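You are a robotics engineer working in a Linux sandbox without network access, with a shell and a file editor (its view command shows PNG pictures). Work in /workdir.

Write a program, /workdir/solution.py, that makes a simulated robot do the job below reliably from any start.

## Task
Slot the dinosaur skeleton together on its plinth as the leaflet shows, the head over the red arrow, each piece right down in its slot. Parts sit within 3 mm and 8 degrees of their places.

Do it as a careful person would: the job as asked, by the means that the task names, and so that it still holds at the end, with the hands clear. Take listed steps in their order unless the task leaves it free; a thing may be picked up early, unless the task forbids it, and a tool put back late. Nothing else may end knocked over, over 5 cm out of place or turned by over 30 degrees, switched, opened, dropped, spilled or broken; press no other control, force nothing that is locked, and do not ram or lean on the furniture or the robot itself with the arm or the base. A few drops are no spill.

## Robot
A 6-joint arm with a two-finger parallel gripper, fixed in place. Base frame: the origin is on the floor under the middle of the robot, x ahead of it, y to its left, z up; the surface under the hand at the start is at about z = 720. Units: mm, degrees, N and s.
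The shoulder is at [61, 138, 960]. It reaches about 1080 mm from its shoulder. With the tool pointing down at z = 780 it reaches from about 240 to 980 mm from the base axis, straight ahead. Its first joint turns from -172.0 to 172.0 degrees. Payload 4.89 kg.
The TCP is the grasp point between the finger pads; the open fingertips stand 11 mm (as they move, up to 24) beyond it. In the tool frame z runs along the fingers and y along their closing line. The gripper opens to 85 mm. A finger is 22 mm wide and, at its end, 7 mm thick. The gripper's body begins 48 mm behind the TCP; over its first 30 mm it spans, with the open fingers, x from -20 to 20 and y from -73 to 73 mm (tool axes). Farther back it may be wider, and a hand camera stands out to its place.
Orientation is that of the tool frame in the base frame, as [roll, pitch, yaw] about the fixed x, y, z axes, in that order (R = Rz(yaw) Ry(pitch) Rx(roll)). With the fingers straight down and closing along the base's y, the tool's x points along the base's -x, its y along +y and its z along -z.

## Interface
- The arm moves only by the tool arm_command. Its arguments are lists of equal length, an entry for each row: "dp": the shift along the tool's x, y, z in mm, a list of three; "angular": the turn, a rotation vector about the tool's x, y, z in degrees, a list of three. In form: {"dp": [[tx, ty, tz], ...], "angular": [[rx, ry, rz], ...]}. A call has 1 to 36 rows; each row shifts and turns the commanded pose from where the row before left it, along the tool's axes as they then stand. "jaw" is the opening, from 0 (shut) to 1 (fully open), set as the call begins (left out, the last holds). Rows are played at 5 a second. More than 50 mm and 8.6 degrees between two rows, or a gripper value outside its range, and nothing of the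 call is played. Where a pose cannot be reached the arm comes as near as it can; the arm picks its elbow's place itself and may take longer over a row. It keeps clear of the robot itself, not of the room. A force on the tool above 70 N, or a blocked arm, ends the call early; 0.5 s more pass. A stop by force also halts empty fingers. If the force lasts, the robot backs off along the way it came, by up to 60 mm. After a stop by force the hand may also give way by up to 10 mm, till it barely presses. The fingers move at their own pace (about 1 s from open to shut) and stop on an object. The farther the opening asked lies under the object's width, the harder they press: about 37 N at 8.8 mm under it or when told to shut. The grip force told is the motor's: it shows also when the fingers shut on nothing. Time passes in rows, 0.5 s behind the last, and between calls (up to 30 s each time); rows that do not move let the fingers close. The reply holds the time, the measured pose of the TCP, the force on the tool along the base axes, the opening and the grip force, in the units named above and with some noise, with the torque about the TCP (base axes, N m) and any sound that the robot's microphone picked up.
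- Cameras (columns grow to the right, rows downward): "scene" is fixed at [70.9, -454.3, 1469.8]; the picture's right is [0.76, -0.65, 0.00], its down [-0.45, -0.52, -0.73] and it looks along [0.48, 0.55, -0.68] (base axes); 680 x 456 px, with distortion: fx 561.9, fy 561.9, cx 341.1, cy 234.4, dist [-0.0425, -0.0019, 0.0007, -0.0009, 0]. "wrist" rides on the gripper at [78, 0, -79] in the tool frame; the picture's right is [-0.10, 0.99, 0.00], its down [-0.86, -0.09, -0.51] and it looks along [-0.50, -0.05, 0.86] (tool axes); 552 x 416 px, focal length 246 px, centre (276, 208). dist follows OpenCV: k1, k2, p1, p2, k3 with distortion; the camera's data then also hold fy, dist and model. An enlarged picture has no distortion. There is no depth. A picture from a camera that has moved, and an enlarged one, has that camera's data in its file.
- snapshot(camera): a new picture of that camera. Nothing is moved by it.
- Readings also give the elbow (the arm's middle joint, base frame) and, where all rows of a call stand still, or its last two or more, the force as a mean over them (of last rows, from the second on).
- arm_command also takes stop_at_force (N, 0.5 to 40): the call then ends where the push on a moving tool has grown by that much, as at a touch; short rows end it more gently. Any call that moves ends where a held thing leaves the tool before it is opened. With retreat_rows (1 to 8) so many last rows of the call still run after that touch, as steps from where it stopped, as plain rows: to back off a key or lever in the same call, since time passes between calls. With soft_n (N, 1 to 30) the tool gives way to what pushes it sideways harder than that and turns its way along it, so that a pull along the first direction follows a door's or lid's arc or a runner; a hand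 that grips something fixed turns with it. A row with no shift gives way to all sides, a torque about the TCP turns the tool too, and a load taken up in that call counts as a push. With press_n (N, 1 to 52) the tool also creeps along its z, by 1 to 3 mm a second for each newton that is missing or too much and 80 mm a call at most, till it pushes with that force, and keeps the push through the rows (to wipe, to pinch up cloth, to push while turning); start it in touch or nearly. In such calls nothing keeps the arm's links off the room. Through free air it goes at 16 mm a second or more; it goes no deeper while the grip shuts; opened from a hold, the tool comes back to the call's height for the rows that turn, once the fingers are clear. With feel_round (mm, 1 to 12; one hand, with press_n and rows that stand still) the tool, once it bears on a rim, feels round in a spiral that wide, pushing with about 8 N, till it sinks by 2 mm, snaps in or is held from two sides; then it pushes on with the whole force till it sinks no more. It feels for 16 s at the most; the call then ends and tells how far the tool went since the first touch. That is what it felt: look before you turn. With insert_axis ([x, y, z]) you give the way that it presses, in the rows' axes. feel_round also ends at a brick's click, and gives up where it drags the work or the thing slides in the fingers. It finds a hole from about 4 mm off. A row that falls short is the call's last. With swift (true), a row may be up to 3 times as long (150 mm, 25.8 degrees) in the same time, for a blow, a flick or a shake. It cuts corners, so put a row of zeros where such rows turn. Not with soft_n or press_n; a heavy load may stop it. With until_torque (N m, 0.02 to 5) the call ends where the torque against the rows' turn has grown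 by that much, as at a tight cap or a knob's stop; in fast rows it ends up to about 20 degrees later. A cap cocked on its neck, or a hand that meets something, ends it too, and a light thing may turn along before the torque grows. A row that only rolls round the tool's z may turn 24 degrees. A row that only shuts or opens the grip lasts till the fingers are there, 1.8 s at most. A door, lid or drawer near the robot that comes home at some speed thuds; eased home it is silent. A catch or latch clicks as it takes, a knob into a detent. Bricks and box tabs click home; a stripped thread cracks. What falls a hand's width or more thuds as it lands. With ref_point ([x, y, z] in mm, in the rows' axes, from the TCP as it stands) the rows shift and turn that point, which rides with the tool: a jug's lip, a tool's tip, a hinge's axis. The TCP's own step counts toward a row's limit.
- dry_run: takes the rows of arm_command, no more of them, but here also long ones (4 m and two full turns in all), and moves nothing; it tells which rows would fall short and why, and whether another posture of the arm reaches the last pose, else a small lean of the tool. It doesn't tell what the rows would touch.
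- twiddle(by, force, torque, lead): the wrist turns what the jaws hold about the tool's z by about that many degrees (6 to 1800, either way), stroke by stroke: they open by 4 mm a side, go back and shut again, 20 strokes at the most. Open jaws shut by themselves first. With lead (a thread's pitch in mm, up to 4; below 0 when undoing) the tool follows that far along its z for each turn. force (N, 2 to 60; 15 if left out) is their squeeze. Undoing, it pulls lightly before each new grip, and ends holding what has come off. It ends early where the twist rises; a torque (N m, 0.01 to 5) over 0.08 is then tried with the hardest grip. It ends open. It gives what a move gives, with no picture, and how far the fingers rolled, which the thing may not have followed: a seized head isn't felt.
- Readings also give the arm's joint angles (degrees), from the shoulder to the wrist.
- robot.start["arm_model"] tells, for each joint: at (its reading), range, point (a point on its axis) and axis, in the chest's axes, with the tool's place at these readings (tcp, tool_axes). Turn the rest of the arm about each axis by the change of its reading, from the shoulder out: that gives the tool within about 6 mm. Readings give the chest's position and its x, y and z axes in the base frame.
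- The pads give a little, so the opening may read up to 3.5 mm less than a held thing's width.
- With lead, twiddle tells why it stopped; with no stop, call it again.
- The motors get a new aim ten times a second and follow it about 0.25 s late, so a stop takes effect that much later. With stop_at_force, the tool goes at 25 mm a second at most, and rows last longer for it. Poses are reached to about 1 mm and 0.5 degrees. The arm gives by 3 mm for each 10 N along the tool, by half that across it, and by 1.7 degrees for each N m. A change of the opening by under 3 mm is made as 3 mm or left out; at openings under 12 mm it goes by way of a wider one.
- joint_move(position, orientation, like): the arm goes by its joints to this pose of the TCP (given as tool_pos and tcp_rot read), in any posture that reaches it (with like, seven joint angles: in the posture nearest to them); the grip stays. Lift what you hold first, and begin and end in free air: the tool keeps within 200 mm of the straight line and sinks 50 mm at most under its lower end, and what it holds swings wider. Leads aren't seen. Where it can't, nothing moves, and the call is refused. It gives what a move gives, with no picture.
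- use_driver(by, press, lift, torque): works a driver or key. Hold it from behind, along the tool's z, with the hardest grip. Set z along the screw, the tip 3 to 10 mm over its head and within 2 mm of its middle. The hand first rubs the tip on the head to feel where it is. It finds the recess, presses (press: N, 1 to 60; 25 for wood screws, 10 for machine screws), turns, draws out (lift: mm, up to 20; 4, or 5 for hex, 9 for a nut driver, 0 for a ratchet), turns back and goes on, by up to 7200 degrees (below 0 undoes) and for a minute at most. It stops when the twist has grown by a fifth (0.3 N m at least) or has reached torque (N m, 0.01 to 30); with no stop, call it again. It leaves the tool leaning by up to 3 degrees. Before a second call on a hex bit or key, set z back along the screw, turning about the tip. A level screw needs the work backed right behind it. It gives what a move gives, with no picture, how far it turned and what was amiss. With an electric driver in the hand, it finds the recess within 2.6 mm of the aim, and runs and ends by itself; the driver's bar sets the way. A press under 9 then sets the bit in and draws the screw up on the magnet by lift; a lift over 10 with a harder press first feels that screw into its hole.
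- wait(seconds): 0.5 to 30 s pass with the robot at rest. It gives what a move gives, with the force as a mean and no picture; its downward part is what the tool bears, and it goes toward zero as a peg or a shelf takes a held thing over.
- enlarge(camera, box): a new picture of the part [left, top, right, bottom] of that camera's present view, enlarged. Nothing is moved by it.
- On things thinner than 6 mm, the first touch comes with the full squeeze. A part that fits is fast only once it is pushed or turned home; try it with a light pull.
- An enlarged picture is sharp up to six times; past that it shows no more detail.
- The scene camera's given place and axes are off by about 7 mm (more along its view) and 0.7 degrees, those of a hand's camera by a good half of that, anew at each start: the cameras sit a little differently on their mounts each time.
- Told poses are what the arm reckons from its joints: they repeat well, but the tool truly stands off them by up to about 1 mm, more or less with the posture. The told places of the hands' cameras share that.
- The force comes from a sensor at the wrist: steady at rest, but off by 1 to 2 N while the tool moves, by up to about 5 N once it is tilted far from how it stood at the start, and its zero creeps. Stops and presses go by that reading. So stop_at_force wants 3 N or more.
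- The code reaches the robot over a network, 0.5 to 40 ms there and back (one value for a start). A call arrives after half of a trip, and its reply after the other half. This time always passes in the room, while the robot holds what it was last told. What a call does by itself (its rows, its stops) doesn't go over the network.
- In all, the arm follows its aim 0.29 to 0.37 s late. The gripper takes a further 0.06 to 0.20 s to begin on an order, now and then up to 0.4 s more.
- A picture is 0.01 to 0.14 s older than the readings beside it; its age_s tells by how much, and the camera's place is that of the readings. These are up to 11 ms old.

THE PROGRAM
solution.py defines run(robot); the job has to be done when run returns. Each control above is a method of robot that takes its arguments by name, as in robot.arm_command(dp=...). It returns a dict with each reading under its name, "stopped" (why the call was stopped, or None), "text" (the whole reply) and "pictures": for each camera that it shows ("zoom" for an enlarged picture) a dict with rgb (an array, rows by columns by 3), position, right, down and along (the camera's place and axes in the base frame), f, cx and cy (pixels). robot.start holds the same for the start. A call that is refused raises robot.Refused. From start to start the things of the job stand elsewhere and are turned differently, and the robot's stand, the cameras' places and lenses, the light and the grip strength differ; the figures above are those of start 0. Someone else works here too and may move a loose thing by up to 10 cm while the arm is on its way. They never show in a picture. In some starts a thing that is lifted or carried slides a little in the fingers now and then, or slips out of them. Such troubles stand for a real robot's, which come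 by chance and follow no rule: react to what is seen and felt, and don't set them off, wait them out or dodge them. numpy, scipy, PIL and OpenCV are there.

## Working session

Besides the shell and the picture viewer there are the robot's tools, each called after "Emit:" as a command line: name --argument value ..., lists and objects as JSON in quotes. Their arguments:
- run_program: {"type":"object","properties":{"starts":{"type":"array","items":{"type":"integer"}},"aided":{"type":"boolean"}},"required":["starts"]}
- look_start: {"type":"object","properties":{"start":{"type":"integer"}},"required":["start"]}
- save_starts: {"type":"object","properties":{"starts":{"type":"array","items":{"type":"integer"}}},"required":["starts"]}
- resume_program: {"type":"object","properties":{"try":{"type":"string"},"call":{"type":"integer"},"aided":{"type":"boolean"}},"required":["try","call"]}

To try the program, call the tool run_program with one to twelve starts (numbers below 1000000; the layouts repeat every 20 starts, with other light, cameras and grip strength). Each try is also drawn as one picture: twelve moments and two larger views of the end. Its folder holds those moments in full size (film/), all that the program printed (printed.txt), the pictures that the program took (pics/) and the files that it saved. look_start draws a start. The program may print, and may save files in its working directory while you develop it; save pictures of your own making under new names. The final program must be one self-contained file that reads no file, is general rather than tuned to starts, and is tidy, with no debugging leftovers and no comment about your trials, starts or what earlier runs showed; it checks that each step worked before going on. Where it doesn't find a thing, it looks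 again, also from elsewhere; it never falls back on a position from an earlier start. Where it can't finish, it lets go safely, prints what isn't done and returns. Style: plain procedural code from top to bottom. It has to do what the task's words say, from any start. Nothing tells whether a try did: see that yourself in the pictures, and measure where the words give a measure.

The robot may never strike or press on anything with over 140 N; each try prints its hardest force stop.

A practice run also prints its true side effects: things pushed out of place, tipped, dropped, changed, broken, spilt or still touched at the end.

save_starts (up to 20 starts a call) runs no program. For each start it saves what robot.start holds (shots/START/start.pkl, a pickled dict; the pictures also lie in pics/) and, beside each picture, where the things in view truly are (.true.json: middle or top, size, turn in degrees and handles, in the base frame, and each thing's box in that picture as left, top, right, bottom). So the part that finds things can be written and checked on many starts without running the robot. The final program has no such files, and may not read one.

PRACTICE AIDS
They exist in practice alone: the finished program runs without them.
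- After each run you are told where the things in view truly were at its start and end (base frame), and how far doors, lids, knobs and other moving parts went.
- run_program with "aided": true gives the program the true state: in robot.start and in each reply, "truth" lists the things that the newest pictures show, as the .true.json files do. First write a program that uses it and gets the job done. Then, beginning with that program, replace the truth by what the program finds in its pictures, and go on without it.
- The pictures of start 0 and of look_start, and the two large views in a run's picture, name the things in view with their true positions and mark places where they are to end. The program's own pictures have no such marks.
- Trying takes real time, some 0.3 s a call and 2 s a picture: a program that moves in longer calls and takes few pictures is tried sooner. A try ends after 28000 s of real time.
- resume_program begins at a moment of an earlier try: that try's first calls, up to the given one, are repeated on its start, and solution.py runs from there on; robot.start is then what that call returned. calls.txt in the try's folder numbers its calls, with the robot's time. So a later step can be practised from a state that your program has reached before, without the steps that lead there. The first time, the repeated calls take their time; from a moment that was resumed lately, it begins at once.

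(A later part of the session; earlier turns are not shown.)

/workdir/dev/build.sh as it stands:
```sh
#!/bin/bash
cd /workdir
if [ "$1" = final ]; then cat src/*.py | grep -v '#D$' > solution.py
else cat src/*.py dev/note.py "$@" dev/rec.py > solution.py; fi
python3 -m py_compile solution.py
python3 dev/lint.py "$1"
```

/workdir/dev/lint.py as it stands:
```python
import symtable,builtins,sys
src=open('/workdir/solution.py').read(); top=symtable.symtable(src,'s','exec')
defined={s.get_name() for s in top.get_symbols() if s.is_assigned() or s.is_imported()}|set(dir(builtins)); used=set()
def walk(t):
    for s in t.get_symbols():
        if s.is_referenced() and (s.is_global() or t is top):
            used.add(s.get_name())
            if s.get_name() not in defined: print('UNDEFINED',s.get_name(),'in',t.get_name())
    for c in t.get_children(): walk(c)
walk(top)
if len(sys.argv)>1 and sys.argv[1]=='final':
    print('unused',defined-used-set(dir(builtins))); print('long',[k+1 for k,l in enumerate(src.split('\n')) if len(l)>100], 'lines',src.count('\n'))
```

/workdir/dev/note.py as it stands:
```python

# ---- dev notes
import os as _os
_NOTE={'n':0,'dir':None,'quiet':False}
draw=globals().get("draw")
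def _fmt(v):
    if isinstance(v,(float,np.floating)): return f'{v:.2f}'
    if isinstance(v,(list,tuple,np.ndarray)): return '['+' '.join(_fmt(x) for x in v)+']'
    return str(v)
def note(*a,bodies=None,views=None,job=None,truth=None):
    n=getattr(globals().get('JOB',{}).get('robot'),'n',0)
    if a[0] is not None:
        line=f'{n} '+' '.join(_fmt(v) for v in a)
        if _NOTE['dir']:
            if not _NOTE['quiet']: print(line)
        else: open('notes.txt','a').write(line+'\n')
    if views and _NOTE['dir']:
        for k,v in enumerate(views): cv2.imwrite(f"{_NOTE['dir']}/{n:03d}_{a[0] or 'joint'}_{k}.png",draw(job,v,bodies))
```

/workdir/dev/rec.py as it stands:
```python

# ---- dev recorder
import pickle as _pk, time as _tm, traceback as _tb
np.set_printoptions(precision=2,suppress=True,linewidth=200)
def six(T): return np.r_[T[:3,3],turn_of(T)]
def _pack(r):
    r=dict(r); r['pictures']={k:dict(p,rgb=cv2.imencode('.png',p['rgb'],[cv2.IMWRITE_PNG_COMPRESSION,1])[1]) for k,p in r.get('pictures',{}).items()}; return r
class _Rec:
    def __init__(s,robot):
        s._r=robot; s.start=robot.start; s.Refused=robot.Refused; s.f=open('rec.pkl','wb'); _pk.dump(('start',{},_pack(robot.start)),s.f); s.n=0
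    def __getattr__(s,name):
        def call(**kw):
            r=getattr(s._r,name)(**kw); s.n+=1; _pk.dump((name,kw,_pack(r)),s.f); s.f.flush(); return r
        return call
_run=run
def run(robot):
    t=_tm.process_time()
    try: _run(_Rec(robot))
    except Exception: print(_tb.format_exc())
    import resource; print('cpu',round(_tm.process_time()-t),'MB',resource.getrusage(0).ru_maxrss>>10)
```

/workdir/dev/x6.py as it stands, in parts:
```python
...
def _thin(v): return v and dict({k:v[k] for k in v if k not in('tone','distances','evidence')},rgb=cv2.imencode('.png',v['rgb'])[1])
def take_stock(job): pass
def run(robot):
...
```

Emit:
run_program --starts '[30,32,110,113,118,124,127,130]' --aided true

```text
start 30: the program ran to its end; ended at 27 s after 18 calls; force stops 0; side effects: none; picture: runs/050_start30/film.png
truly, at the start (base frame, mm): hind leg piece middle [732.0, -110.0, 780.0], turned -129.0 degrees; foreleg piece middle [481.0, -416.0, 780.0], turned 51.0 degrees; backbone middle [770.0, -320.0, 759.0], turned 51.0 degrees; small rib middle [794.0, -34.0, 760.0], turned 51.0 degrees; medium rib middle [440.0, -466.0, 766.0], turned 51.0 degrees; large rib middle [773.0, -59.0, 771.0], turned -129.0 degrees; large rib middle [399.0, -516.0, 771.0], turned 51.0 degrees; medium rib middle [835.0, 16.0, 766.0], turned 51.0 degrees; small rib middle [502.0, -390.0, 760.0], turned 51.0 degrees; tail bone middle [753.0, -85.0, 746.0], turned 51.0 degrees; tail bone middle [815.0, -9.0, 746.0], turned 51.0 degrees; tail bone middle [420.0, -491.0, 746.0], turned 51.0 degrees; neck frill middle [539.0, -556.0, 761.0], turned 51.0 degrees; horn piece middle [460.0, -440.0, 753.0], turned 51.0 degrees; dinosaur plinth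 middle [654.0, -280.0, 734.0], turned -129.0 degrees; black work board middle [650.0, -277.0, 728.0], turned -129.0 degrees
truly, at the end (base frame, mm): hind leg piece middle [732.0, -110.0, 780.0], turned -129.0 degrees; foreleg piece middle [481.0, -416.0, 780.0], turned 51.0 degrees; backbone middle [770.0, -320.0, 759.0], turned 51.0 degrees; small rib middle [794.0, -34.0, 760.0], turned 51.0 degrees; medium rib middle [440.0, -466.0, 766.0], turned 51.0 degrees; large rib middle [773.0, -59.0, 771.0], turned -129.0 degrees; large rib middle [399.0, -516.0, 771.0], turned 51.0 degrees; medium rib middle [835.0, 16.0, 766.0], turned 51.0 degrees; small rib middle [502.0, -390.0, 760.0], turned 51.0 degrees; tail bone middle [753.0, -85.0, 746.0], turned 51.0 degrees; tail bone middle [815.0, -9.0, 746.0], turned 51.0 degrees; tail bone middle [420.0, -491.0, 746.0], turned 51.0 degrees; neck frill middle [539.0, -556.0, 761.0], turned 51.0 degrees; horn piece middle [460.0, -440.0, 753.0], turned 51.0 degrees; dinosaur plinth middle [654.0, -280.0, 734.0], turned -129.0 degrees; black work board middle [650.0, -277.0, 728.0], turned -129.0 degrees
Traceback (most recent call last):
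  File "solution.py", line 2135, in run
    try: _run(_Rec(robot))
         ~~~~^^^^^^^^^^^^^
  File "solution.py", line 2089, in run
    if not set_up(job): return print('SET UP FAILED')
           ~~~~~~^^^^^
  File "solution.py", line 2030, in set_up
    note("scale", 1000 * job["scale"], "permille", job["scene usable"], six(job["plinth"]["pose"]))  #D
                                                   ~~~^^^^^^^^^^^^^^^^
KeyError: 'scene usable'

cpu 4 MB 164

start 32: the program ran to its end; ended at 26 s after 18 calls; force stops 0; side effects: none; picture: runs/050_start32/film.png
truly, at the start (base frame, mm): hind leg piece middle [571.0, 168.0, 790.0], turned 87.0 degrees; foreleg piece middle [543.0, -298.0, 790.0], turned 87.0 degrees; backbone middle [724.0, -60.0, 766.0], turned 78.0 degrees; small rib middle [573.0, 201.0, 771.0], turned 87.0 degrees; medium rib middle [539.0, -364.0, 776.0], turned 87.0 degrees; large rib middle [567.0, 102.0, 782.0], turned -93.0 degrees; large rib middle [535.0, -430.0, 782.0], turned 87.0 degrees; medium rib middle [577.0, 266.0, 776.0], turned 87.0 degrees; small rib middle [545.0, -265.0, 771.0], turned 87.0 degrees; tail bone middle [569.0, 135.0, 757.0], turned -95.0 degrees; tail bone middle [575.0, 233.0, 757.0], turned 87.0 degrees; tail bone middle [537.0, -397.0, 757.0], turned 87.0 degrees; neck frill middle [674.0, -380.0, 772.0], turned 87.0 degrees; horn piece middle [540.0, -331.0, 763.0], turned 87.0 degrees; dinosaur plinth middle [604.0, -85.0, 744.0], turned -93.0 degrees; black work board middle [600.0, -84.0, 738.0], turned -93.0 degrees
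truly, at the end (base frame, mm): hind leg piece middle [571.0, 168.0, 790.0], turned 87.0 degrees; foreleg piece middle [543.0, -298.0, 790.0], turned 87.0 degrees; backbone middle [724.0, -60.0, 766.0], turned 78.0 degrees; medium rib middle [539.0, -364.0, 776.0], turned 87.0 degrees; large rib middle [567.0, 102.0, 782.0], turned -93.0 degrees; large rib middle [535.0, -430.0, 782.0], turned 87.0 degrees; small rib middle [545.0, -265.0, 771.0], turned 87.0 degrees; tail bone middle [569.0, 135.0, 757.0], turned -95.0 degrees; tail bone middle [537.0, -397.0, 757.0], turned 87.0 degrees; neck frill middle [674.0, -380.0, 772.0], turned 87.0 degrees; horn piece middle [540.0, -331.0, 763.0], turned 87.0 degrees; dinosaur plinth middle [604.0, -85.0, 744.0], turned -93.0 degrees; black work board middle [600.0, -84.0, 738.0], turned -93.0 degrees; leaflet middle [897.0, -110.0, 858.0], turned -99.0 degrees
Traceback (most recent call last):
  File "solution.py", line 2135, in run
    try: _run(_Rec(robot))
         ~~~~^^^^^^^^^^^^^
  File "solution.py", line 2089, in run
    if not set_up(job): return print('SET UP FAILED')
           ~~~~~~^^^^^
  File "solution.py", line 2030, in set_up
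    note("scale", 1000 * job["scale"], "permille", job["scene usable"], six(job["plinth"]["pose"]))  #D
                                                   ~~~^^^^^^^^^^^^^^^^
KeyError: 'scene usable'

cpu 4 MB 166

start 110: the program ran to its end; ended at 26 s after 18 calls; force stops 0; side effects: none; picture: runs/050_start110/film.png
truly, at the start (base frame, mm): hind leg piece middle [732.0, -110.0, 780.0], turned -129.0 degrees; foreleg piece middle [481.0, -416.0, 780.0], turned 51.0 degrees; backbone middle [770.0, -320.0, 759.0], turned 51.0 degrees; small rib middle [794.0, -34.0, 760.0], turned 51.0 degrees; medium rib middle [440.0, -466.0, 766.0], turned 51.0 degrees; large rib middle [773.0, -59.0, 771.0], turned -129.0 degrees; large rib middle [399.0, -516.0, 771.0], turned 51.0 degrees; medium rib middle [835.0, 16.0, 766.0], turned 51.0 degrees; small rib middle [502.0, -390.0, 760.0], turned 51.0 degrees; tail bone middle [753.0, -85.0, 746.0], turned 51.0 degrees; tail bone middle [815.0, -9.0, 746.0], turned 51.0 degrees; tail bone middle [420.0, -491.0, 746.0], turned 51.0 degrees; neck frill middle [539.0, -556.0, 761.0], turned 51.0 degrees; horn piece middle [460.0, -440.0, 753.0], turned 51.0 degrees; dinosaur plinth middle [654.0, -280.0, 734.0], turned -129.0 degrees; black work board middle [650.0, -277.0, 728.0], turned -129.0 degrees
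truly, at the end (base frame, mm): hind leg piece middle [732.0, -110.0, 780.0], turned -129.0 degrees; foreleg piece middle [481.0, -416.0, 780.0], turned 51.0 degrees; backbone middle [770.0, -320.0, 759.0], turned 51.0 degrees; small rib middle [794.0, -34.0, 760.0], turned 51.0 degrees; medium rib middle [440.0, -466.0, 766.0], turned 51.0 degrees; large rib middle [773.0, -59.0, 771.0], turned -129.0 degrees; large rib middle [399.0, -516.0, 771.0], turned 51.0 degrees; medium rib middle [835.0, 16.0, 766.0], turned 51.0 degrees; small rib middle [502.0, -390.0, 760.0], turned 51.0 degrees; tail bone middle [753.0, -85.0, 746.0], turned 51.0 degrees; tail bone middle [815.0, -9.0, 746.0], turned 51.0 degrees; neck frill middle [539.0, -556.0, 761.0], turned 51.0 degrees; horn piece middle [460.0, -440.0, 753.0], turned 51.0 degrees; dinosaur plinth middle [654.0, -280.0, 734.0], turned -129.0 degrees; black work board middle [650.0, -277.0, 728.0], turned -129.0 degrees; leaflet middle [887.0, -501.0, 848.0], turned -139.0 degrees
Traceback (most recent call last):
  File "solution.py", line 2135, in run
    try: _run(_Rec(robot))
         ~~~~^^^^^^^^^^^^^
  File "solution.py", line 2089, in run
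    if not set_up(job): return print('SET UP FAILED')
           ~~~~~~^^^^^
  File "solution.py", line 2030, in set_up
    note("scale", 1000 * job["scale"], "permille", job["scene usable"], six(job["plinth"]["pose"]))  #D
                                                   ~~~^^^^^^^^^^^^^^^^
KeyError: 'scene usable'

cpu 4 MB 164

start 113: the program ran to its end; ended at 26 s after 18 calls; force stops 0; side effects: none; picture: runs/050_start113/film.png
truly, at the start (base frame, mm): hind leg piece middle [567.0, 379.0, 791.0], turned 96.0 degrees; foreleg piece middle [619.0, -90.0, 791.0], turned 96.0 degrees; backbone middle [755.0, 190.0, 770.0], turned 96.0 degrees; small rib middle [563.0, 412.0, 772.0], turned 96.0 degrees; medium rib middle [626.0, -157.0, 777.0], turned 96.0 degrees; large rib middle [574.0, 313.0, 783.0], turned 96.0 degrees; large rib middle [612.0, -243.0, 780.0], turned 85.0 degrees; medium rib middle [556.0, 479.0, 777.0], turned 96.0 degrees; small rib middle [615.0, -57.0, 772.0], turned 96.0 degrees; tail bone middle [571.0, 346.0, 757.0], turned 96.0 degrees; tail bone middle [560.0, 446.0, 757.0], turned 96.0 degrees; tail bone middle [630.0, -190.0, 757.0], turned 96.0 degrees; neck frill middle [763.0, -150.0, 773.0], turned -84.0 degrees; horn piece middle [621.0, -124.0, 764.0], turned 96.0 degrees; dinosaur plinth middle [643.0, 133.0, 744.0], turned -84.0 degrees; black work board middle [638.0, 133.0, 738.0], turned -84.0 degrees
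truly, at the end (base frame, mm): hind leg piece middle [567.0, 379.0, 791.0], turned 96.0 degrees; foreleg piece middle [619.0, -90.0, 791.0], turned 96.0 degrees; backbone middle [755.0, 190.0, 770.0], turned 96.0 degrees; small rib middle [563.0, 412.0, 772.0], turned 96.0 degrees; medium rib middle [626.0, -157.0, 777.0], turned 96.0 degrees; large rib middle [574.0, 313.0, 783.0], turned 96.0 degrees; large rib middle [612.0, -243.0, 780.0], turned 85.0 degrees; medium rib middle [556.0, 479.0, 777.0], turned 96.0 degrees; small rib middle [615.0, -57.0, 772.0], turned 96.0 degrees; tail bone middle [571.0, 346.0, 757.0], turned 96.0 degrees; tail bone middle [560.0, 446.0, 757.0], turned 96.0 degrees; tail bone middle [630.0, -190.0, 757.0], turned 96.0 degrees; neck frill middle [763.0, -150.0, 773.0], turned -84.0 degrees; horn piece middle [621.0, -124.0, 764.0], turned 96.0 degrees; dinosaur plinth middle [643.0, 133.0, 744.0], turned -84.0 degrees; black work board middle [638.0, 133.0, 738.0], turned -84.0 degrees
Traceback (most recent call last):
  File "solution.py", line 2135, in run
    try: _run(_Rec(robot))
         ~~~~^^^^^^^^^^^^^
  File "solution.py", line 2089, in run
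    if not set_up(job): return print('SET UP FAILED')
           ~~~~~~^^^^^
  File "solution.py", line 2030, in set_up
    note("scale", 1000 * job["scale"], "permille", job["scene usable"], six(job["plinth"]["pose"]))  #D
                                                   ~~~^^^^^^^^^^^^^^^^
KeyError: 'scene usable'

cpu 4 MB 164

start 118: the program ran to its end; ended at 27 s after 18 calls; force stops 0; side effects: none; picture: runs/050_start118/film.png
truly, at the start (base frame, mm): hind leg piece middle [541.0, 187.0, 780.0], turned 96.0 degrees; foreleg piece middle [591.0, -267.0, 780.0], turned 96.0 degrees; backbone middle [723.0, 4.0, 760.0], turned 96.0 degrees; small rib middle [537.0, 219.0, 761.0], turned 96.0 degrees; medium rib middle [598.0, -331.0, 767.0], turned 96.0 degrees; large rib middle [548.0, 123.0, 772.0], turned 96.0 degrees; large rib middle [608.0, -413.0, 769.0], turned -83.0 degrees; medium rib middle [531.0, 303.0, 764.0], turned 94.0 degrees; small rib middle [588.0, -235.0, 761.0], turned 96.0 degrees; tail bone middle [545.0, 155.0, 748.0], turned 96.0 degrees; tail bone middle [534.0, 251.0, 748.0], turned 96.0 degrees; tail bone middle [602.0, -363.0, 748.0], turned 96.0 degrees; neck frill middle [731.0, -324.0, 762.0], turned 96.0 degrees; horn piece middle [593.0, -299.0, 754.0], turned 96.0 degrees; dinosaur plinth middle [615.0, -51.0, 735.0], turned -84.0 degrees; black work board middle [610.0, -51.0, 729.0], turned -84.0 degrees
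truly, at the end (base frame, mm): hind leg piece middle [541.0, 187.0, 780.0], turned 96.0 degrees; foreleg piece middle [591.0, -267.0, 780.0], turned 96.0 degrees; backbone middle [723.0, 4.0, 760.0], turned 96.0 degrees; small rib middle [537.0, 219.0, 761.0], turned 96.0 degrees; medium rib middle [598.0, -331.0, 767.0], turned 96.0 degrees; large rib middle [548.0, 123.0, 772.0], turned 96.0 degrees; large rib middle [608.0, -413.0, 769.0], turned -83.0 degrees; medium rib middle [531.0, 303.0, 764.0], turned 94.0 degrees; small rib middle [588.0, -235.0, 761.0], turned 96.0 degrees; tail bone middle [545.0, 155.0, 748.0], turned 96.0 degrees; tail bone middle [534.0, 251.0, 748.0], turned 96.0 degrees; tail bone middle [602.0, -363.0, 748.0], turned 96.0 degrees; neck frill middle [731.0, -324.0, 762.0], turned 96.0 degrees; horn piece middle [593.0, -299.0, 754.0], turned 96.0 degrees; dinosaur plinth middle [615.0, -51.0, 735.0], turned -84.0 degrees; black work board middle [610.0, -51.0, 729.0], turned -84.0 degrees
Traceback (most recent call last):
  File "solution.py", line 2135, in run
    try: _run(_Rec(robot))
         ~~~~^^^^^^^^^^^^^
  File "solution.py", line 2089, in run
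    if not set_up(job): return print('SET UP FAILED')
           ~~~~~~^^^^^
  File "solution.py", line 2030, in set_up
    note("scale", 1000 * job["scale"], "permille", job["scene usable"], six(job["plinth"]["pose"]))  #D
                                                   ~~~^^^^^^^^^^^^^^^^
KeyError: 'scene usable'

cpu 4 MB 164

start 124: the program ran to its end; ended at 25 s after 18 calls; force stops 0; side effects: none; picture: runs/050_start124/film.png
truly, at the start (base frame, mm): hind leg piece middle [600.0, 233.0, 780.0], turned 94.0 degrees; foreleg piece middle [632.0, -235.0, 780.0], turned 94.0 degrees; backbone middle [768.0, 39.0, 756.0], turned 104.0 degrees; small rib middle [598.0, 266.0, 760.0], turned 94.0 degrees; medium rib middle [637.0, -300.0, 766.0], turned 94.0 degrees; large rib middle [604.0, 167.0, 772.0], turned 94.0 degrees; large rib middle [616.0, -363.0, 770.0], turned 88.0 degrees; medium rib middle [593.0, 332.0, 766.0], turned 94.0 degrees; small rib middle [630.0, -202.0, 760.0], turned 94.0 degrees; tail bone middle [602.0, 200.0, 746.0], turned 94.0 degrees; tail bone middle [595.0, 299.0, 746.0], turned 94.0 degrees; tail bone middle [639.0, -333.0, 746.0], turned 94.0 degrees; neck frill middle [773.0, -299.0, 761.0], turned 94.0 degrees; horn piece middle [633.0, -268.0, 753.0], turned 94.0 degrees; dinosaur plinth middle [666.0, -14.0, 733.0], turned -86.0 degrees; black work board middle [661.0, -14.0, 727.0], turned -86.0 degrees
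truly, at the end (base frame, mm): hind leg piece middle [600.0, 233.0, 780.0], turned 94.0 degrees; foreleg piece middle [632.0, -235.0, 780.0], turned 94.0 degrees; backbone middle [768.0, 39.0, 756.0], turned 104.0 degrees; small rib middle [598.0, 266.0, 760.0], turned 94.0 degrees; medium rib middle [637.0, -300.0, 766.0], turned 94.0 degrees; large rib middle [604.0, 167.0, 772.0], turned 94.0 degrees; large rib middle [616.0, -363.0, 770.0], turned 88.0 degrees; medium rib middle [593.0, 332.0, 766.0], turned 94.0 degrees; small rib middle [630.0, -202.0, 760.0], turned 94.0 degrees; tail bone middle [602.0, 200.0, 746.0], turned 94.0 degrees; tail bone middle [595.0, 299.0, 746.0], turned 94.0 degrees; tail bone middle [639.0, -333.0, 746.0], turned 94.0 degrees; neck frill middle [773.0, -299.0, 761.0], turned 94.0 degrees; horn piece middle [633.0, -268.0, 753.0], turned 94.0 degrees; dinosaur plinth middle [666.0, -14.0, 733.0], turned -86.0 degrees; black work board middle [661.0, -14.0, 727.0], turned -86.0 degrees
Traceback (most recent call last):
  File "solution.py", line 2135, in run
    try: _run(_Rec(robot))
         ~~~~^^^^^^^^^^^^^
  File "solution.py", line 2089, in run
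    if not set_up(job): return print('SET UP FAILED')
           ~~~~~~^^^^^
  File "solution.py", line 2030, in set_up
    note("scale", 1000 * job["scale"], "permille", job["scene usable"], six(job["plinth"]["pose"]))  #D
                                                   ~~~^^^^^^^^^^^^^^^^
KeyError: 'scene usable'

cpu 4 MB 165

start 127: the program ran to its end; ended at 26 s after 18 calls; force stops 0; side effects: none; picture: runs/050_start127/film.png
truly, at the start (base frame, mm): hind leg piece middle [626.0, 109.0, 791.0], turned 86.0 degrees; foreleg piece middle [589.0, -369.0, 791.0], turned 86.0 degrees; backbone middle [778.0, -116.0, 769.0], turned -94.0 degrees; small rib middle [629.0, 142.0, 771.0], turned 86.0 degrees; medium rib middle [583.0, -437.0, 777.0], turned 86.0 degrees; large rib middle [621.0, 41.0, 782.0], turned 86.0 degrees; large rib middle [578.0, -504.0, 782.0], turned 86.0 degrees; medium rib middle [634.0, 210.0, 777.0], turned 86.0 degrees; small rib middle [591.0, -336.0, 771.0], turned 86.0 degrees; tail bone middle [624.0, 75.0, 756.0], turned 86.0 degrees; tail bone middle [632.0, 176.0, 756.0], turned 86.0 degrees; tail bone middle [581.0, -470.0, 756.0], turned 86.0 degrees; neck frill middle [721.0, -456.0, 772.0], turned 86.0 degrees; horn piece middle [584.0, -403.0, 763.0], turned 86.0 degrees; dinosaur plinth middle [656.0, -151.0, 743.0], turned -94.0 degrees; black work board middle [651.0, -151.0, 737.0], turned -94.0 degrees
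truly, at the end (base frame, mm): hind leg piece middle [626.0, 109.0, 791.0], turned 86.0 degrees; foreleg piece middle [589.0, -369.0, 791.0], turned 86.0 degrees; backbone middle [778.0, -116.0, 769.0], turned -94.0 degrees; small rib middle [629.0, 142.0, 771.0], turned 86.0 degrees; medium rib middle [583.0, -437.0, 777.0], turned 86.0 degrees; large rib middle [621.0, 41.0, 782.0], turned 86.0 degrees; large rib middle [578.0, -504.0, 782.0], turned 86.0 degrees; medium rib middle [634.0, 210.0, 777.0], turned 86.0 degrees; small rib middle [591.0, -336.0, 771.0], turned 86.0 degrees; tail bone middle [624.0, 75.0, 756.0], turned 86.0 degrees; tail bone middle [632.0, 176.0, 756.0], turned 86.0 degrees; neck frill middle [721.0, -456.0, 772.0], turned 86.0 degrees; horn piece middle [584.0, -403.0, 763.0], turned 86.0 degrees; dinosaur plinth middle [656.0, -151.0, 743.0], turned -94.0 degrees; black work board middle [651.0, -151.0, 737.0], turned -94.0 degrees; leaflet middle [966.0, -182.0, 857.0], turned -101.0 degrees
Traceback (most recent call last):
  File "solution.py", line 2135, in run
    try: _run(_Rec(robot))
         ~~~~^^^^^^^^^^^^^
  File "solution.py", line 2089, in run
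    if not set_up(job): return print('SET UP FAILED')
           ~~~~~~^^^^^
  File "solution.py", line 2030, in set_up
    note("scale", 1000 * job["scale"], "permille", job["scene usable"], six(job["plinth"]["pose"]))  #D
                                                   ~~~^^^^^^^^^^^^^^^^
KeyError: 'scene usable'

cpu 4 MB 165

start 130: the program ran to its end; ended at 27 s after 18 calls; force stops 0; side effects: none; picture: runs/050_start130/film.png
truly, at the start (base frame, mm): hind leg piece middle [732.0, -110.0, 780.0], turned -129.0 degrees; foreleg piece middle [481.0, -416.0, 780.0], turned 51.0 degrees; backbone middle [770.0, -320.0, 759.0], turned 51.0 degrees; small rib middle [794.0, -34.0, 760.0], turned 51.0 degrees; medium rib middle [440.0, -466.0, 766.0], turned 51.0 degrees; large rib middle [773.0, -59.0, 771.0], turned -129.0 degrees; large rib middle [399.0, -516.0, 771.0], turned 51.0 degrees; medium rib middle [835.0, 16.0, 766.0], turned 51.0 degrees; small rib middle [502.0, -390.0, 760.0], turned 51.0 degrees; tail bone middle [753.0, -85.0, 746.0], turned 51.0 degrees; tail bone middle [815.0, -9.0, 746.0], turned 51.0 degrees; tail bone middle [420.0, -491.0, 746.0], turned 51.0 degrees; neck frill middle [539.0, -556.0, 761.0], turned 51.0 degrees; horn piece middle [460.0, -440.0, 753.0], turned 51.0 degrees
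truly, at the end (base frame, mm): hind leg piece middle [732.0, -110.0, 780.0], turned -129.0 degrees; foreleg piece middle [481.0, -416.0, 780.0], turned 51.0 degrees; backbone middle [770.0, -320.0, 759.0], turned 51.0 degrees; small rib middle [794.0, -34.0, 760.0], turned 51.0 degrees; medium rib middle [440.0, -466.0, 766.0], turned 51.0 degrees; large rib middle [773.0, -59.0, 771.0], turned -129.0 degrees; large rib middle [399.0, -516.0, 771.0], turned 51.0 degrees; medium rib middle [835.0, 16.0, 766.0], turned 51.0 degrees; small rib middle [502.0, -390.0, 760.0], turned 51.0 degrees; tail bone middle [753.0, -85.0, 746.0], turned 51.0 degrees; tail bone middle [815.0, -9.0, 746.0], turned 51.0 degrees; tail bone middle [420.0, -491.0, 746.0], turned 51.0 degrees; neck frill middle [539.0, -556.0, 761.0], turned 51.0 degrees; horn piece middle [460.0, -440.0, 753.0], turned 51.0 degrees; dinosaur plinth middle [654.0, -280.0, 734.0], turned -129.0 degrees; black work board middle [650.0, -277.0, 728.0], turned -129.0 degrees
Traceback (most recent call last):
  File "solution.py", line 2135, in run
    try: _run(_Rec(robot))
         ~~~~^^^^^^^^^^^^^
  File "solution.py", line 2089, in run
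    if not set_up(job): return print('SET UP FAILED')
           ~~~~~~^^^^^
  File "solution.py", line 2030, in set_up
    note("scale", 1000 * job["scale"], "permille", job["scene usable"], six(job["plinth"]["pose"]))  #D
                                                   ~~~^^^^^^^^^^^^^^^^
KeyError: 'scene usable'

cpu 5 MB 163
```

```bash
cd /workdir && sed -i "s/^def take_stock(job): pass/def take_stock(job): job['scene usable']=False/" dev/x6.py && dev/build.sh dev/x6.py
```

```text
(no output)
```

Emit:
run_program --starts '[30]' --aided true

```text
start 30: the program ran to its end; ended at 120 s after 123 calls; force stops 0; side effects: none; picture: runs/051_start30/film.png
truly, at the start (base frame, mm): hind leg piece middle [732.0, -110.0, 780.0], turned -129.0 degrees; foreleg piece middle [481.0, -416.0, 780.0], turned 51.0 degrees; backbone middle [770.0, -320.0, 759.0], turned 51.0 degrees; small rib middle [794.0, -34.0, 760.0], turned 51.0 degrees; medium rib middle [440.0, -466.0, 766.0], turned 51.0 degrees; large rib middle [773.0, -59.0, 771.0], turned -129.0 degrees; large rib middle [399.0, -516.0, 771.0], turned 51.0 degrees; medium rib middle [835.0, 16.0, 766.0], turned 51.0 degrees; small rib middle [502.0, -390.0, 760.0], turned 51.0 degrees; tail bone middle [753.0, -85.0, 746.0], turned 51.0 degrees; tail bone middle [815.0, -9.0, 746.0], turned 51.0 degrees; tail bone middle [420.0, -491.0, 746.0], turned 51.0 degrees; neck frill middle [539.0, -556.0, 761.0], turned 51.0 degrees; horn piece middle [460.0, -440.0, 753.0], turned 51.0 degrees; dinosaur plinth middle [654.0, -280.0, 734.0], turned -129.0 degrees; black work board middle [650.0, -277.0, 728.0], turned -129.0 degrees
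truly, at the end (base frame, mm): hind leg piece middle [732.0, -110.0, 780.0], turned -129.0 degrees; foreleg piece middle [481.0, -416.0, 780.0], turned 51.0 degrees; backbone middle [770.0, -320.0, 759.0], turned 51.0 degrees; small rib middle [794.0, -34.0, 760.0], turned 51.0 degrees; medium rib middle [440.0, -466.0, 766.0], turned 51.0 degrees; large rib middle [773.0, -59.0, 771.0], turned -129.0 degrees; large rib middle [399.0, -516.0, 771.0], turned 51.0 degrees; medium rib middle [835.0, 16.0, 766.0], turned 51.0 degrees; small rib middle [502.0, -390.0, 760.0], turned 51.0 degrees; tail bone middle [753.0, -85.0, 746.0], turned 51.0 degrees; tail bone middle [815.0, -9.0, 746.0], turned 51.0 degrees; tail bone middle [420.0, -491.0, 746.0], turned 51.0 degrees; neck frill middle [539.0, -556.0, 761.0], turned 51.0 degrees; horn piece middle [460.0, -440.0, 753.0], turned 51.0 degrees; orange t-shirt middle [455.0, -882.0, 726.0], its own corners (two of the hem, then the upper outer ends) [[407.0, -985.0, 729.0], [350.0, -936.0, 723.0], [385.0, -863.0, 725.0], [486.0, -945.0, 726.0]], the middle of its top edge [388.0, -971.0, 725.0], 28% lying open
14 True
cpu 7 MB 164
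```

Emit:
run_program --starts '[32,113,118,124,127,130,131]' --aided true

```text
start 32: the program ran to its end; ended at 119 s after 123 calls; force stops 0; side effects: none; picture: runs/052_start32/film.png
truly, at the start (base frame, mm): hind leg piece middle [571.0, 168.0, 790.0], turned 87.0 degrees; foreleg piece middle [543.0, -298.0, 790.0], turned 87.0 degrees; backbone middle [724.0, -60.0, 766.0], turned 78.0 degrees; small rib middle [573.0, 201.0, 771.0], turned 87.0 degrees; medium rib middle [539.0, -364.0, 776.0], turned 87.0 degrees; large rib middle [567.0, 102.0, 782.0], turned -93.0 degrees; large rib middle [535.0, -430.0, 782.0], turned 87.0 degrees; medium rib middle [577.0, 266.0, 776.0], turned 87.0 degrees; small rib middle [545.0, -265.0, 771.0], turned 87.0 degrees; tail bone middle [569.0, 135.0, 757.0], turned -95.0 degrees; tail bone middle [575.0, 233.0, 757.0], turned 87.0 degrees; tail bone middle [537.0, -397.0, 757.0], turned 87.0 degrees; neck frill middle [674.0, -380.0, 772.0], turned 87.0 degrees; horn piece middle [540.0, -331.0, 763.0], turned 87.0 degrees; dinosaur plinth middle [604.0, -85.0, 744.0], turned -93.0 degrees; black work board middle [600.0, -84.0, 738.0], turned -93.0 degrees
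truly, at the end (base frame, mm): hind leg piece middle [571.0, 168.0, 790.0], turned 87.0 degrees; foreleg piece middle [543.0, -298.0, 790.0], turned 87.0 degrees; backbone middle [724.0, -60.0, 766.0], turned 78.0 degrees; small rib middle [573.0, 201.0, 771.0], turned 87.0 degrees; medium rib middle [539.0, -364.0, 776.0], turned 87.0 degrees; large rib middle [567.0, 102.0, 782.0], turned -93.0 degrees; large rib middle [535.0, -430.0, 782.0], turned 87.0 degrees; medium rib middle [577.0, 266.0, 776.0], turned 87.0 degrees; small rib middle [545.0, -265.0, 771.0], turned 87.0 degrees; tail bone middle [569.0, 135.0, 757.0], turned -95.0 degrees; tail bone middle [575.0, 233.0, 757.0], turned 87.0 degrees; tail bone middle [537.0, -397.0, 757.0], turned 87.0 degrees; neck frill middle [674.0, -380.0, 772.0], turned 87.0 degrees; horn piece middle [540.0, -331.0, 763.0], turned 87.0 degrees; orange t-shirt middle [796.0, -689.0, 736.0], its own corners (two of the hem, then the upper outer ends) [[817.0, -800.0, 739.0], [742.0, -794.0, 733.0], [728.0, -714.0, 734.0], [857.0, -722.0, 736.0]], the middle of its top edge [794.0, -800.0, 734.0], 28% lying open
14 True
cpu 8 MB 164

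start 113: the program ran to its end; ended at 118 s after 123 calls; force stops 0; side effects: none; picture: runs/052_start113/film.png
truly, at the start (base frame, mm): hind leg piece middle [567.0, 379.0, 791.0], turned 96.0 degrees; foreleg piece middle [619.0, -90.0, 791.0], turned 96.0 degrees; backbone middle [755.0, 190.0, 770.0], turned 96.0 degrees; small rib middle [563.0, 412.0, 772.0], turned 96.0 degrees; medium rib middle [626.0, -157.0, 777.0], turned 96.0 degrees; large rib middle [574.0, 313.0, 783.0], turned 96.0 degrees; large rib middle [612.0, -243.0, 780.0], turned 85.0 degrees; medium rib middle [556.0, 479.0, 777.0], turned 96.0 degrees; small rib middle [615.0, -57.0, 772.0], turned 96.0 degrees; tail bone middle [571.0, 346.0, 757.0], turned 96.0 degrees; tail bone middle [560.0, 446.0, 757.0], turned 96.0 degrees; tail bone middle [630.0, -190.0, 757.0], turned 96.0 degrees; neck frill middle [763.0, -150.0, 773.0], turned -84.0 degrees; horn piece middle [621.0, -124.0, 764.0], turned 96.0 degrees; dinosaur plinth middle [643.0, 133.0, 744.0], turned -84.0 degrees; black work board middle [638.0, 133.0, 738.0], turned -84.0 degrees
truly, at the end (base frame, mm): hind leg piece middle [567.0, 379.0, 791.0], turned 96.0 degrees; foreleg piece middle [619.0, -90.0, 791.0], turned 96.0 degrees; backbone middle [755.0, 190.0, 770.0], turned 96.0 degrees; small rib middle [563.0, 412.0, 772.0], turned 96.0 degrees; medium rib middle [626.0, -157.0, 777.0], turned 96.0 degrees; large rib middle [574.0, 313.0, 783.0], turned 96.0 degrees; large rib middle [612.0, -243.0, 780.0], turned 85.0 degrees; medium rib middle [556.0, 479.0, 777.0], turned 96.0 degrees; small rib middle [615.0, -57.0, 772.0], turned 96.0 degrees; tail bone middle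 [560.0, 446.0, 757.0], turned 96.0 degrees; tail bone middle [630.0, -190.0, 757.0], turned 96.0 degrees; neck frill middle [763.0, -150.0, 773.0], turned -84.0 degrees; horn piece middle [621.0, -124.0, 764.0], turned 96.0 degrees; orange t-shirt middle [934.0, -430.0, 736.0], its own corners (two of the hem, then the upper outer ends) [[974.0, -536.0, 739.0], [899.0, -543.0, 733.0], [872.0, -467.0, 735.0], [1000.0, -452.0, 736.0]], the middle of its top edge [951.0, -540.0, 735.0], 28% lying open
14 True
cpu 8 MB 165

start 118: the program ran to its end; ended at 123 s after 123 calls; force stops 0; side effects: none; picture: runs/052_start118/film.png
truly, at the start (base frame, mm): hind leg piece middle [541.0, 187.0, 780.0], turned 96.0 degrees; foreleg piece middle [591.0, -267.0, 780.0], turned 96.0 degrees; backbone middle [723.0, 4.0, 760.0], turned 96.0 degrees; small rib middle [537.0, 219.0, 761.0], turned 96.0 degrees; medium rib middle [598.0, -331.0, 767.0], turned 96.0 degrees; large rib middle [548.0, 123.0, 772.0], turned 96.0 degrees; large rib middle [608.0, -413.0, 769.0], turned -83.0 degrees; medium rib middle [531.0, 303.0, 764.0], turned 94.0 degrees; small rib middle [588.0, -235.0, 761.0], turned 96.0 degrees; tail bone middle [545.0, 155.0, 748.0], turned 96.0 degrees; tail bone middle [534.0, 251.0, 748.0], turned 96.0 degrees; tail bone middle [602.0, -363.0, 748.0], turned 96.0 degrees; neck frill middle [731.0, -324.0, 762.0], turned 96.0 degrees; horn piece middle [593.0, -299.0, 754.0], turned 96.0 degrees; dinosaur plinth middle [615.0, -51.0, 735.0], turned -84.0 degrees; black work board middle [610.0, -51.0, 729.0], turned -84.0 degrees
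truly, at the end (base frame, mm): hind leg piece middle [541.0, 187.0, 780.0], turned 96.0 degrees; foreleg piece middle [591.0, -267.0, 780.0], turned 96.0 degrees; backbone middle [723.0, 4.0, 760.0], turned 96.0 degrees; small rib middle [537.0, 219.0, 761.0], turned 96.0 degrees; medium rib middle [598.0, -331.0, 767.0], turned 96.0 degrees; large rib middle [548.0, 123.0, 772.0], turned 96.0 degrees; large rib middle [608.0, -413.0, 769.0], turned -83.0 degrees; medium rib middle [531.0, 303.0, 764.0], turned 94.0 degrees; small rib middle [588.0, -235.0, 761.0], turned 96.0 degrees; tail bone middle [545.0, 155.0, 748.0], turned 96.0 degrees; tail bone middle [534.0, 251.0, 748.0], turned 96.0 degrees; tail bone middle [602.0, -363.0, 748.0], turned 96.0 degrees; neck frill middle [731.0, -324.0, 762.0], turned 96.0 degrees; horn piece middle [593.0, -299.0, 754.0], turned 96.0 degrees; orange t-shirt middle [907.0, -613.0, 728.0], its own corners (two of the hem, then the upper outer ends) [[946.0, -719.0, 730.0], [871.0, -726.0, 724.0], [844.0, -650.0, 726.0], [973.0, -635.0, 728.0]], the middle of its top edge [924.0, -723.0, 726.0], 28% lying open
14 True
cpu 8 MB 164

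start 124: the program ran to its end; ended at 118 s after 123 calls; force stops 0; side effects: none; picture: runs/052_start124/film.png
truly, at the start (base frame, mm): hind leg piece middle [600.0, 233.0, 780.0], turned 94.0 degrees; foreleg piece middle [632.0, -235.0, 780.0], turned 94.0 degrees; backbone middle [768.0, 39.0, 756.0], turned 104.0 degrees; small rib middle [598.0, 266.0, 760.0], turned 94.0 degrees; medium rib middle [637.0, -300.0, 766.0], turned 94.0 degrees; large rib middle [604.0, 167.0, 772.0], turned 94.0 degrees; large rib middle [616.0, -363.0, 770.0], turned 88.0 degrees; medium rib middle [593.0, 332.0, 766.0], turned 94.0 degrees; small rib middle [630.0, -202.0, 760.0], turned 94.0 degrees; tail bone middle [602.0, 200.0, 746.0], turned 94.0 degrees; tail bone middle [595.0, 299.0, 746.0], turned 94.0 degrees; tail bone middle [639.0, -333.0, 746.0], turned 94.0 degrees; neck frill middle [773.0, -299.0, 761.0], turned 94.0 degrees; horn piece middle [633.0, -268.0, 753.0], turned 94.0 degrees; dinosaur plinth middle [666.0, -14.0, 733.0], turned -86.0 degrees; black work board middle [661.0, -14.0, 727.0], turned -86.0 degrees
truly, at the end (base frame, mm): hind leg piece middle [600.0, 233.0, 780.0], turned 94.0 degrees; foreleg piece middle [632.0, -235.0, 780.0], turned 94.0 degrees; backbone middle [768.0, 39.0, 756.0], turned 104.0 degrees; small rib middle [598.0, 266.0, 760.0], turned 94.0 degrees; medium rib middle [637.0, -300.0, 766.0], turned 94.0 degrees; large rib middle [604.0, 167.0, 772.0], turned 94.0 degrees; large rib middle [616.0, -363.0, 770.0], turned 88.0 degrees; medium rib middle [593.0, 332.0, 766.0], turned 94.0 degrees; small rib middle [630.0, -202.0, 760.0], turned 94.0 degrees; tail bone middle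 [602.0, 200.0, 746.0], turned 94.0 degrees; tail bone middle [595.0, 299.0, 746.0], turned 94.0 degrees; tail bone middle [639.0, -333.0, 746.0], turned 94.0 degrees; neck frill middle [773.0, -299.0, 761.0], turned 94.0 degrees; horn piece middle [633.0, -268.0, 753.0], turned 94.0 degrees; orange t-shirt middle [933.0, -589.0, 726.0], its own corners (two of the hem, then the upper outer ends) [[969.0, -696.0, 728.0], [893.0, -700.0, 722.0], [869.0, -623.0, 724.0], [999.0, -613.0, 726.0]], the middle of its top edge [946.0, -699.0, 724.0], 28% lying open
14 True
cpu 8 MB 165

start 127: the program ran to its end; ended at 118 s after 123 calls; force stops 0; side effects: none; picture: runs/052_start127/film.png
truly, at the start (base frame, mm): hind leg piece middle [626.0, 109.0, 791.0], turned 86.0 degrees; foreleg piece middle [589.0, -369.0, 791.0], turned 86.0 degrees; backbone middle [778.0, -116.0, 769.0], turned -94.0 degrees; small rib middle [629.0, 142.0, 771.0], turned 86.0 degrees; medium rib middle [583.0, -437.0, 777.0], turned 86.0 degrees; large rib middle [621.0, 41.0, 782.0], turned 86.0 degrees; large rib middle [578.0, -504.0, 782.0], turned 86.0 degrees; medium rib middle [634.0, 210.0, 777.0], turned 86.0 degrees; small rib middle [591.0, -336.0, 771.0], turned 86.0 degrees; tail bone middle [624.0, 75.0, 756.0], turned 86.0 degrees; tail bone middle [632.0, 176.0, 756.0], turned 86.0 degrees; tail bone middle [581.0, -470.0, 756.0], turned 86.0 degrees; neck frill middle [721.0, -456.0, 772.0], turned 86.0 degrees; horn piece middle [584.0, -403.0, 763.0], turned 86.0 degrees; dinosaur plinth middle [656.0, -151.0, 743.0], turned -94.0 degrees; black work board middle [651.0, -151.0, 737.0], turned -94.0 degrees
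truly, at the end (base frame, mm): hind leg piece middle [626.0, 109.0, 791.0], turned 86.0 degrees; foreleg piece middle [589.0, -369.0, 791.0], turned 86.0 degrees; backbone middle [778.0, -116.0, 769.0], turned -94.0 degrees; small rib middle [629.0, 142.0, 771.0], turned 86.0 degrees; medium rib middle [583.0, -437.0, 777.0], turned 86.0 degrees; large rib middle [621.0, 41.0, 782.0], turned 86.0 degrees; large rib middle [578.0, -504.0, 782.0], turned 86.0 degrees; medium rib middle [634.0, 210.0, 777.0], turned 86.0 degrees; small rib middle [591.0, -336.0, 771.0], turned 86.0 degrees; tail bone middle [624.0, 75.0, 756.0], turned 86.0 degrees; tail bone middle [632.0, 176.0, 756.0], turned 86.0 degrees; tail bone middle [581.0, -470.0, 756.0], turned 86.0 degrees; neck frill middle [721.0, -456.0, 772.0], turned 86.0 degrees; horn piece middle [584.0, -403.0, 763.0], turned 86.0 degrees; orange t-shirt middle [836.0, -759.0, 735.0], its own corners (two of the hem, then the upper outer ends) [[855.0, -870.0, 738.0], [780.0, -863.0, 732.0], [768.0, -783.0, 733.0], [897.0, -793.0, 735.0]], the middle of its top edge [832.0, -870.0, 733.0], 28% lying open
14 True
cpu 8 MB 165

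start 130: the program ran to its end; ended at 123 s after 123 calls; force stops 0; side effects: none; picture: runs/052_start130/film.png
truly, at the start (base frame, mm): hind leg piece middle [732.0, -110.0, 780.0], turned -129.0 degrees; foreleg piece middle [481.0, -416.0, 780.0], turned 51.0 degrees; backbone middle [770.0, -320.0, 759.0], turned 51.0 degrees; small rib middle [794.0, -34.0, 760.0], turned 51.0 degrees; medium rib middle [440.0, -466.0, 766.0], turned 51.0 degrees; large rib middle [773.0, -59.0, 771.0], turned -129.0 degrees; large rib middle [399.0, -516.0, 771.0], turned 51.0 degrees; medium rib middle [835.0, 16.0, 766.0], turned 51.0 degrees; small rib middle [502.0, -390.0, 760.0], turned 51.0 degrees; tail bone middle [753.0, -85.0, 746.0], turned 51.0 degrees; tail bone middle [815.0, -9.0, 746.0], turned 51.0 degrees; tail bone middle [420.0, -491.0, 746.0], turned 51.0 degrees; neck frill middle [539.0, -556.0, 761.0], turned 51.0 degrees; horn piece middle [460.0, -440.0, 753.0], turned 51.0 degrees
truly, at the end (base frame, mm): hind leg piece middle [732.0, -110.0, 780.0], turned -129.0 degrees; foreleg piece middle [481.0, -416.0, 780.0], turned 51.0 degrees; backbone middle [770.0, -320.0, 759.0], turned 51.0 degrees; small rib middle [794.0, -34.0, 760.0], turned 51.0 degrees; medium rib middle [440.0, -466.0, 766.0], turned 51.0 degrees; large rib middle [773.0, -59.0, 771.0], turned -129.0 degrees; large rib middle [399.0, -516.0, 771.0], turned 51.0 degrees; medium rib middle [835.0, 16.0, 766.0], turned 51.0 degrees; small rib middle [502.0, -390.0, 760.0], turned 51.0 degrees; tail bone middle [753.0, -85.0, 746.0], turned 51.0 degrees; tail bone middle [815.0, -9.0, 746.0], turned 51.0 degrees; tail bone middle [420.0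, -491.0, 746.0], turned 51.0 degrees; neck frill middle [539.0, -556.0, 761.0], turned 51.0 degrees; horn piece middle [460.0, -440.0, 753.0], turned 51.0 degrees; orange t-shirt middle [455.0, -882.0, 726.0], its own corners (two of the hem, then the upper outer ends) [[407.0, -985.0, 729.0], [350.0, -936.0, 723.0], [385.0, -863.0, 725.0], [486.0, -945.0, 726.0]], the middle of its top edge [388.0, -971.0, 725.0], 28% lying open
14 True
cpu 8 MB 164

start 131: the program ran to its end; ended at 119 s after 123 calls; force stops 0; side effects: none; picture: runs/052_start131/film.png
truly, at the start (base frame, mm): hind leg piece middle [551.0, 291.0, 791.0], turned 90.0 degrees; foreleg piece middle [554.0, -165.0, 791.0], turned 90.0 degrees; backbone middle [715.0, 80.0, 768.0], turned 82.0 degrees; small rib middle [551.0, 323.0, 772.0], turned 90.0 degrees; medium rib middle [555.0, -229.0, 778.0], turned 90.0 degrees; large rib middle [551.0, 227.0, 783.0], turned 90.0 degrees; large rib middle [555.0, -293.0, 783.0], turned 90.0 degrees; medium rib middle [550.0, 387.0, 778.0], turned 90.0 degrees; small rib middle [554.0, -133.0, 772.0], turned 90.0 degrees; tail bone middle [551.0, 259.0, 758.0], turned 90.0 degrees; tail bone middle [550.0, 355.0, 758.0], turned 90.0 degrees; tail bone middle [555.0, -261.0, 758.0], turned -90.0 degrees; neck frill middle [687.0, -236.0, 773.0], turned 90.0 degrees; horn piece middle [553.0, -197.0, 765.0], turned 90.0 degrees; dinosaur plinth middle [600.0, 47.0, 745.0], turned -90.0 degrees; black work board middle [595.0, 47.0, 740.0], turned -90.0 degrees
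truly, at the end (base frame, mm): hind leg piece middle [551.0, 291.0, 791.0], turned 90.0 degrees; foreleg piece middle [554.0, -165.0, 791.0], turned 90.0 degrees; backbone middle [715.0, 80.0, 768.0], turned 82.0 degrees; small rib middle [551.0, 323.0, 772.0], turned 90.0 degrees; medium rib middle [555.0, -229.0, 778.0], turned 90.0 degrees; large rib middle [551.0, 227.0, 783.0], turned 90.0 degrees; large rib middle [555.0, -293.0, 783.0], turned 90.0 degrees; medium rib middle [550.0, 387.0, 778.0], turned 90.0 degrees; small rib middle [554.0, -133.0, 772.0], turned 90.0 degrees; tail bone middle [551.0, 259.0, 758.0], turned 90.0 degrees; tail bone middle [550.0, 355.0, 758.0], turned 90.0 degrees; tail bone middle [555.0, -261.0, 758.0], turned -90.0 degrees; neck frill middle [687.0, -236.0, 773.0], turned 90.0 degrees; horn piece middle [553.0, -197.0, 765.0], turned 90.0 degrees; orange t-shirt middle [832.0, -542.0, 738.0], its own corners (two of the hem, then the upper outer ends) [[861.0, -652.0, 741.0], [785.0, -651.0, 735.0], [766.0, -573.0, 737.0], [896.0, -571.0, 738.0]], the middle of its top edge [838.0, -654.0, 737.0], 28% lying open
14 True
cpu 8 MB 164
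```

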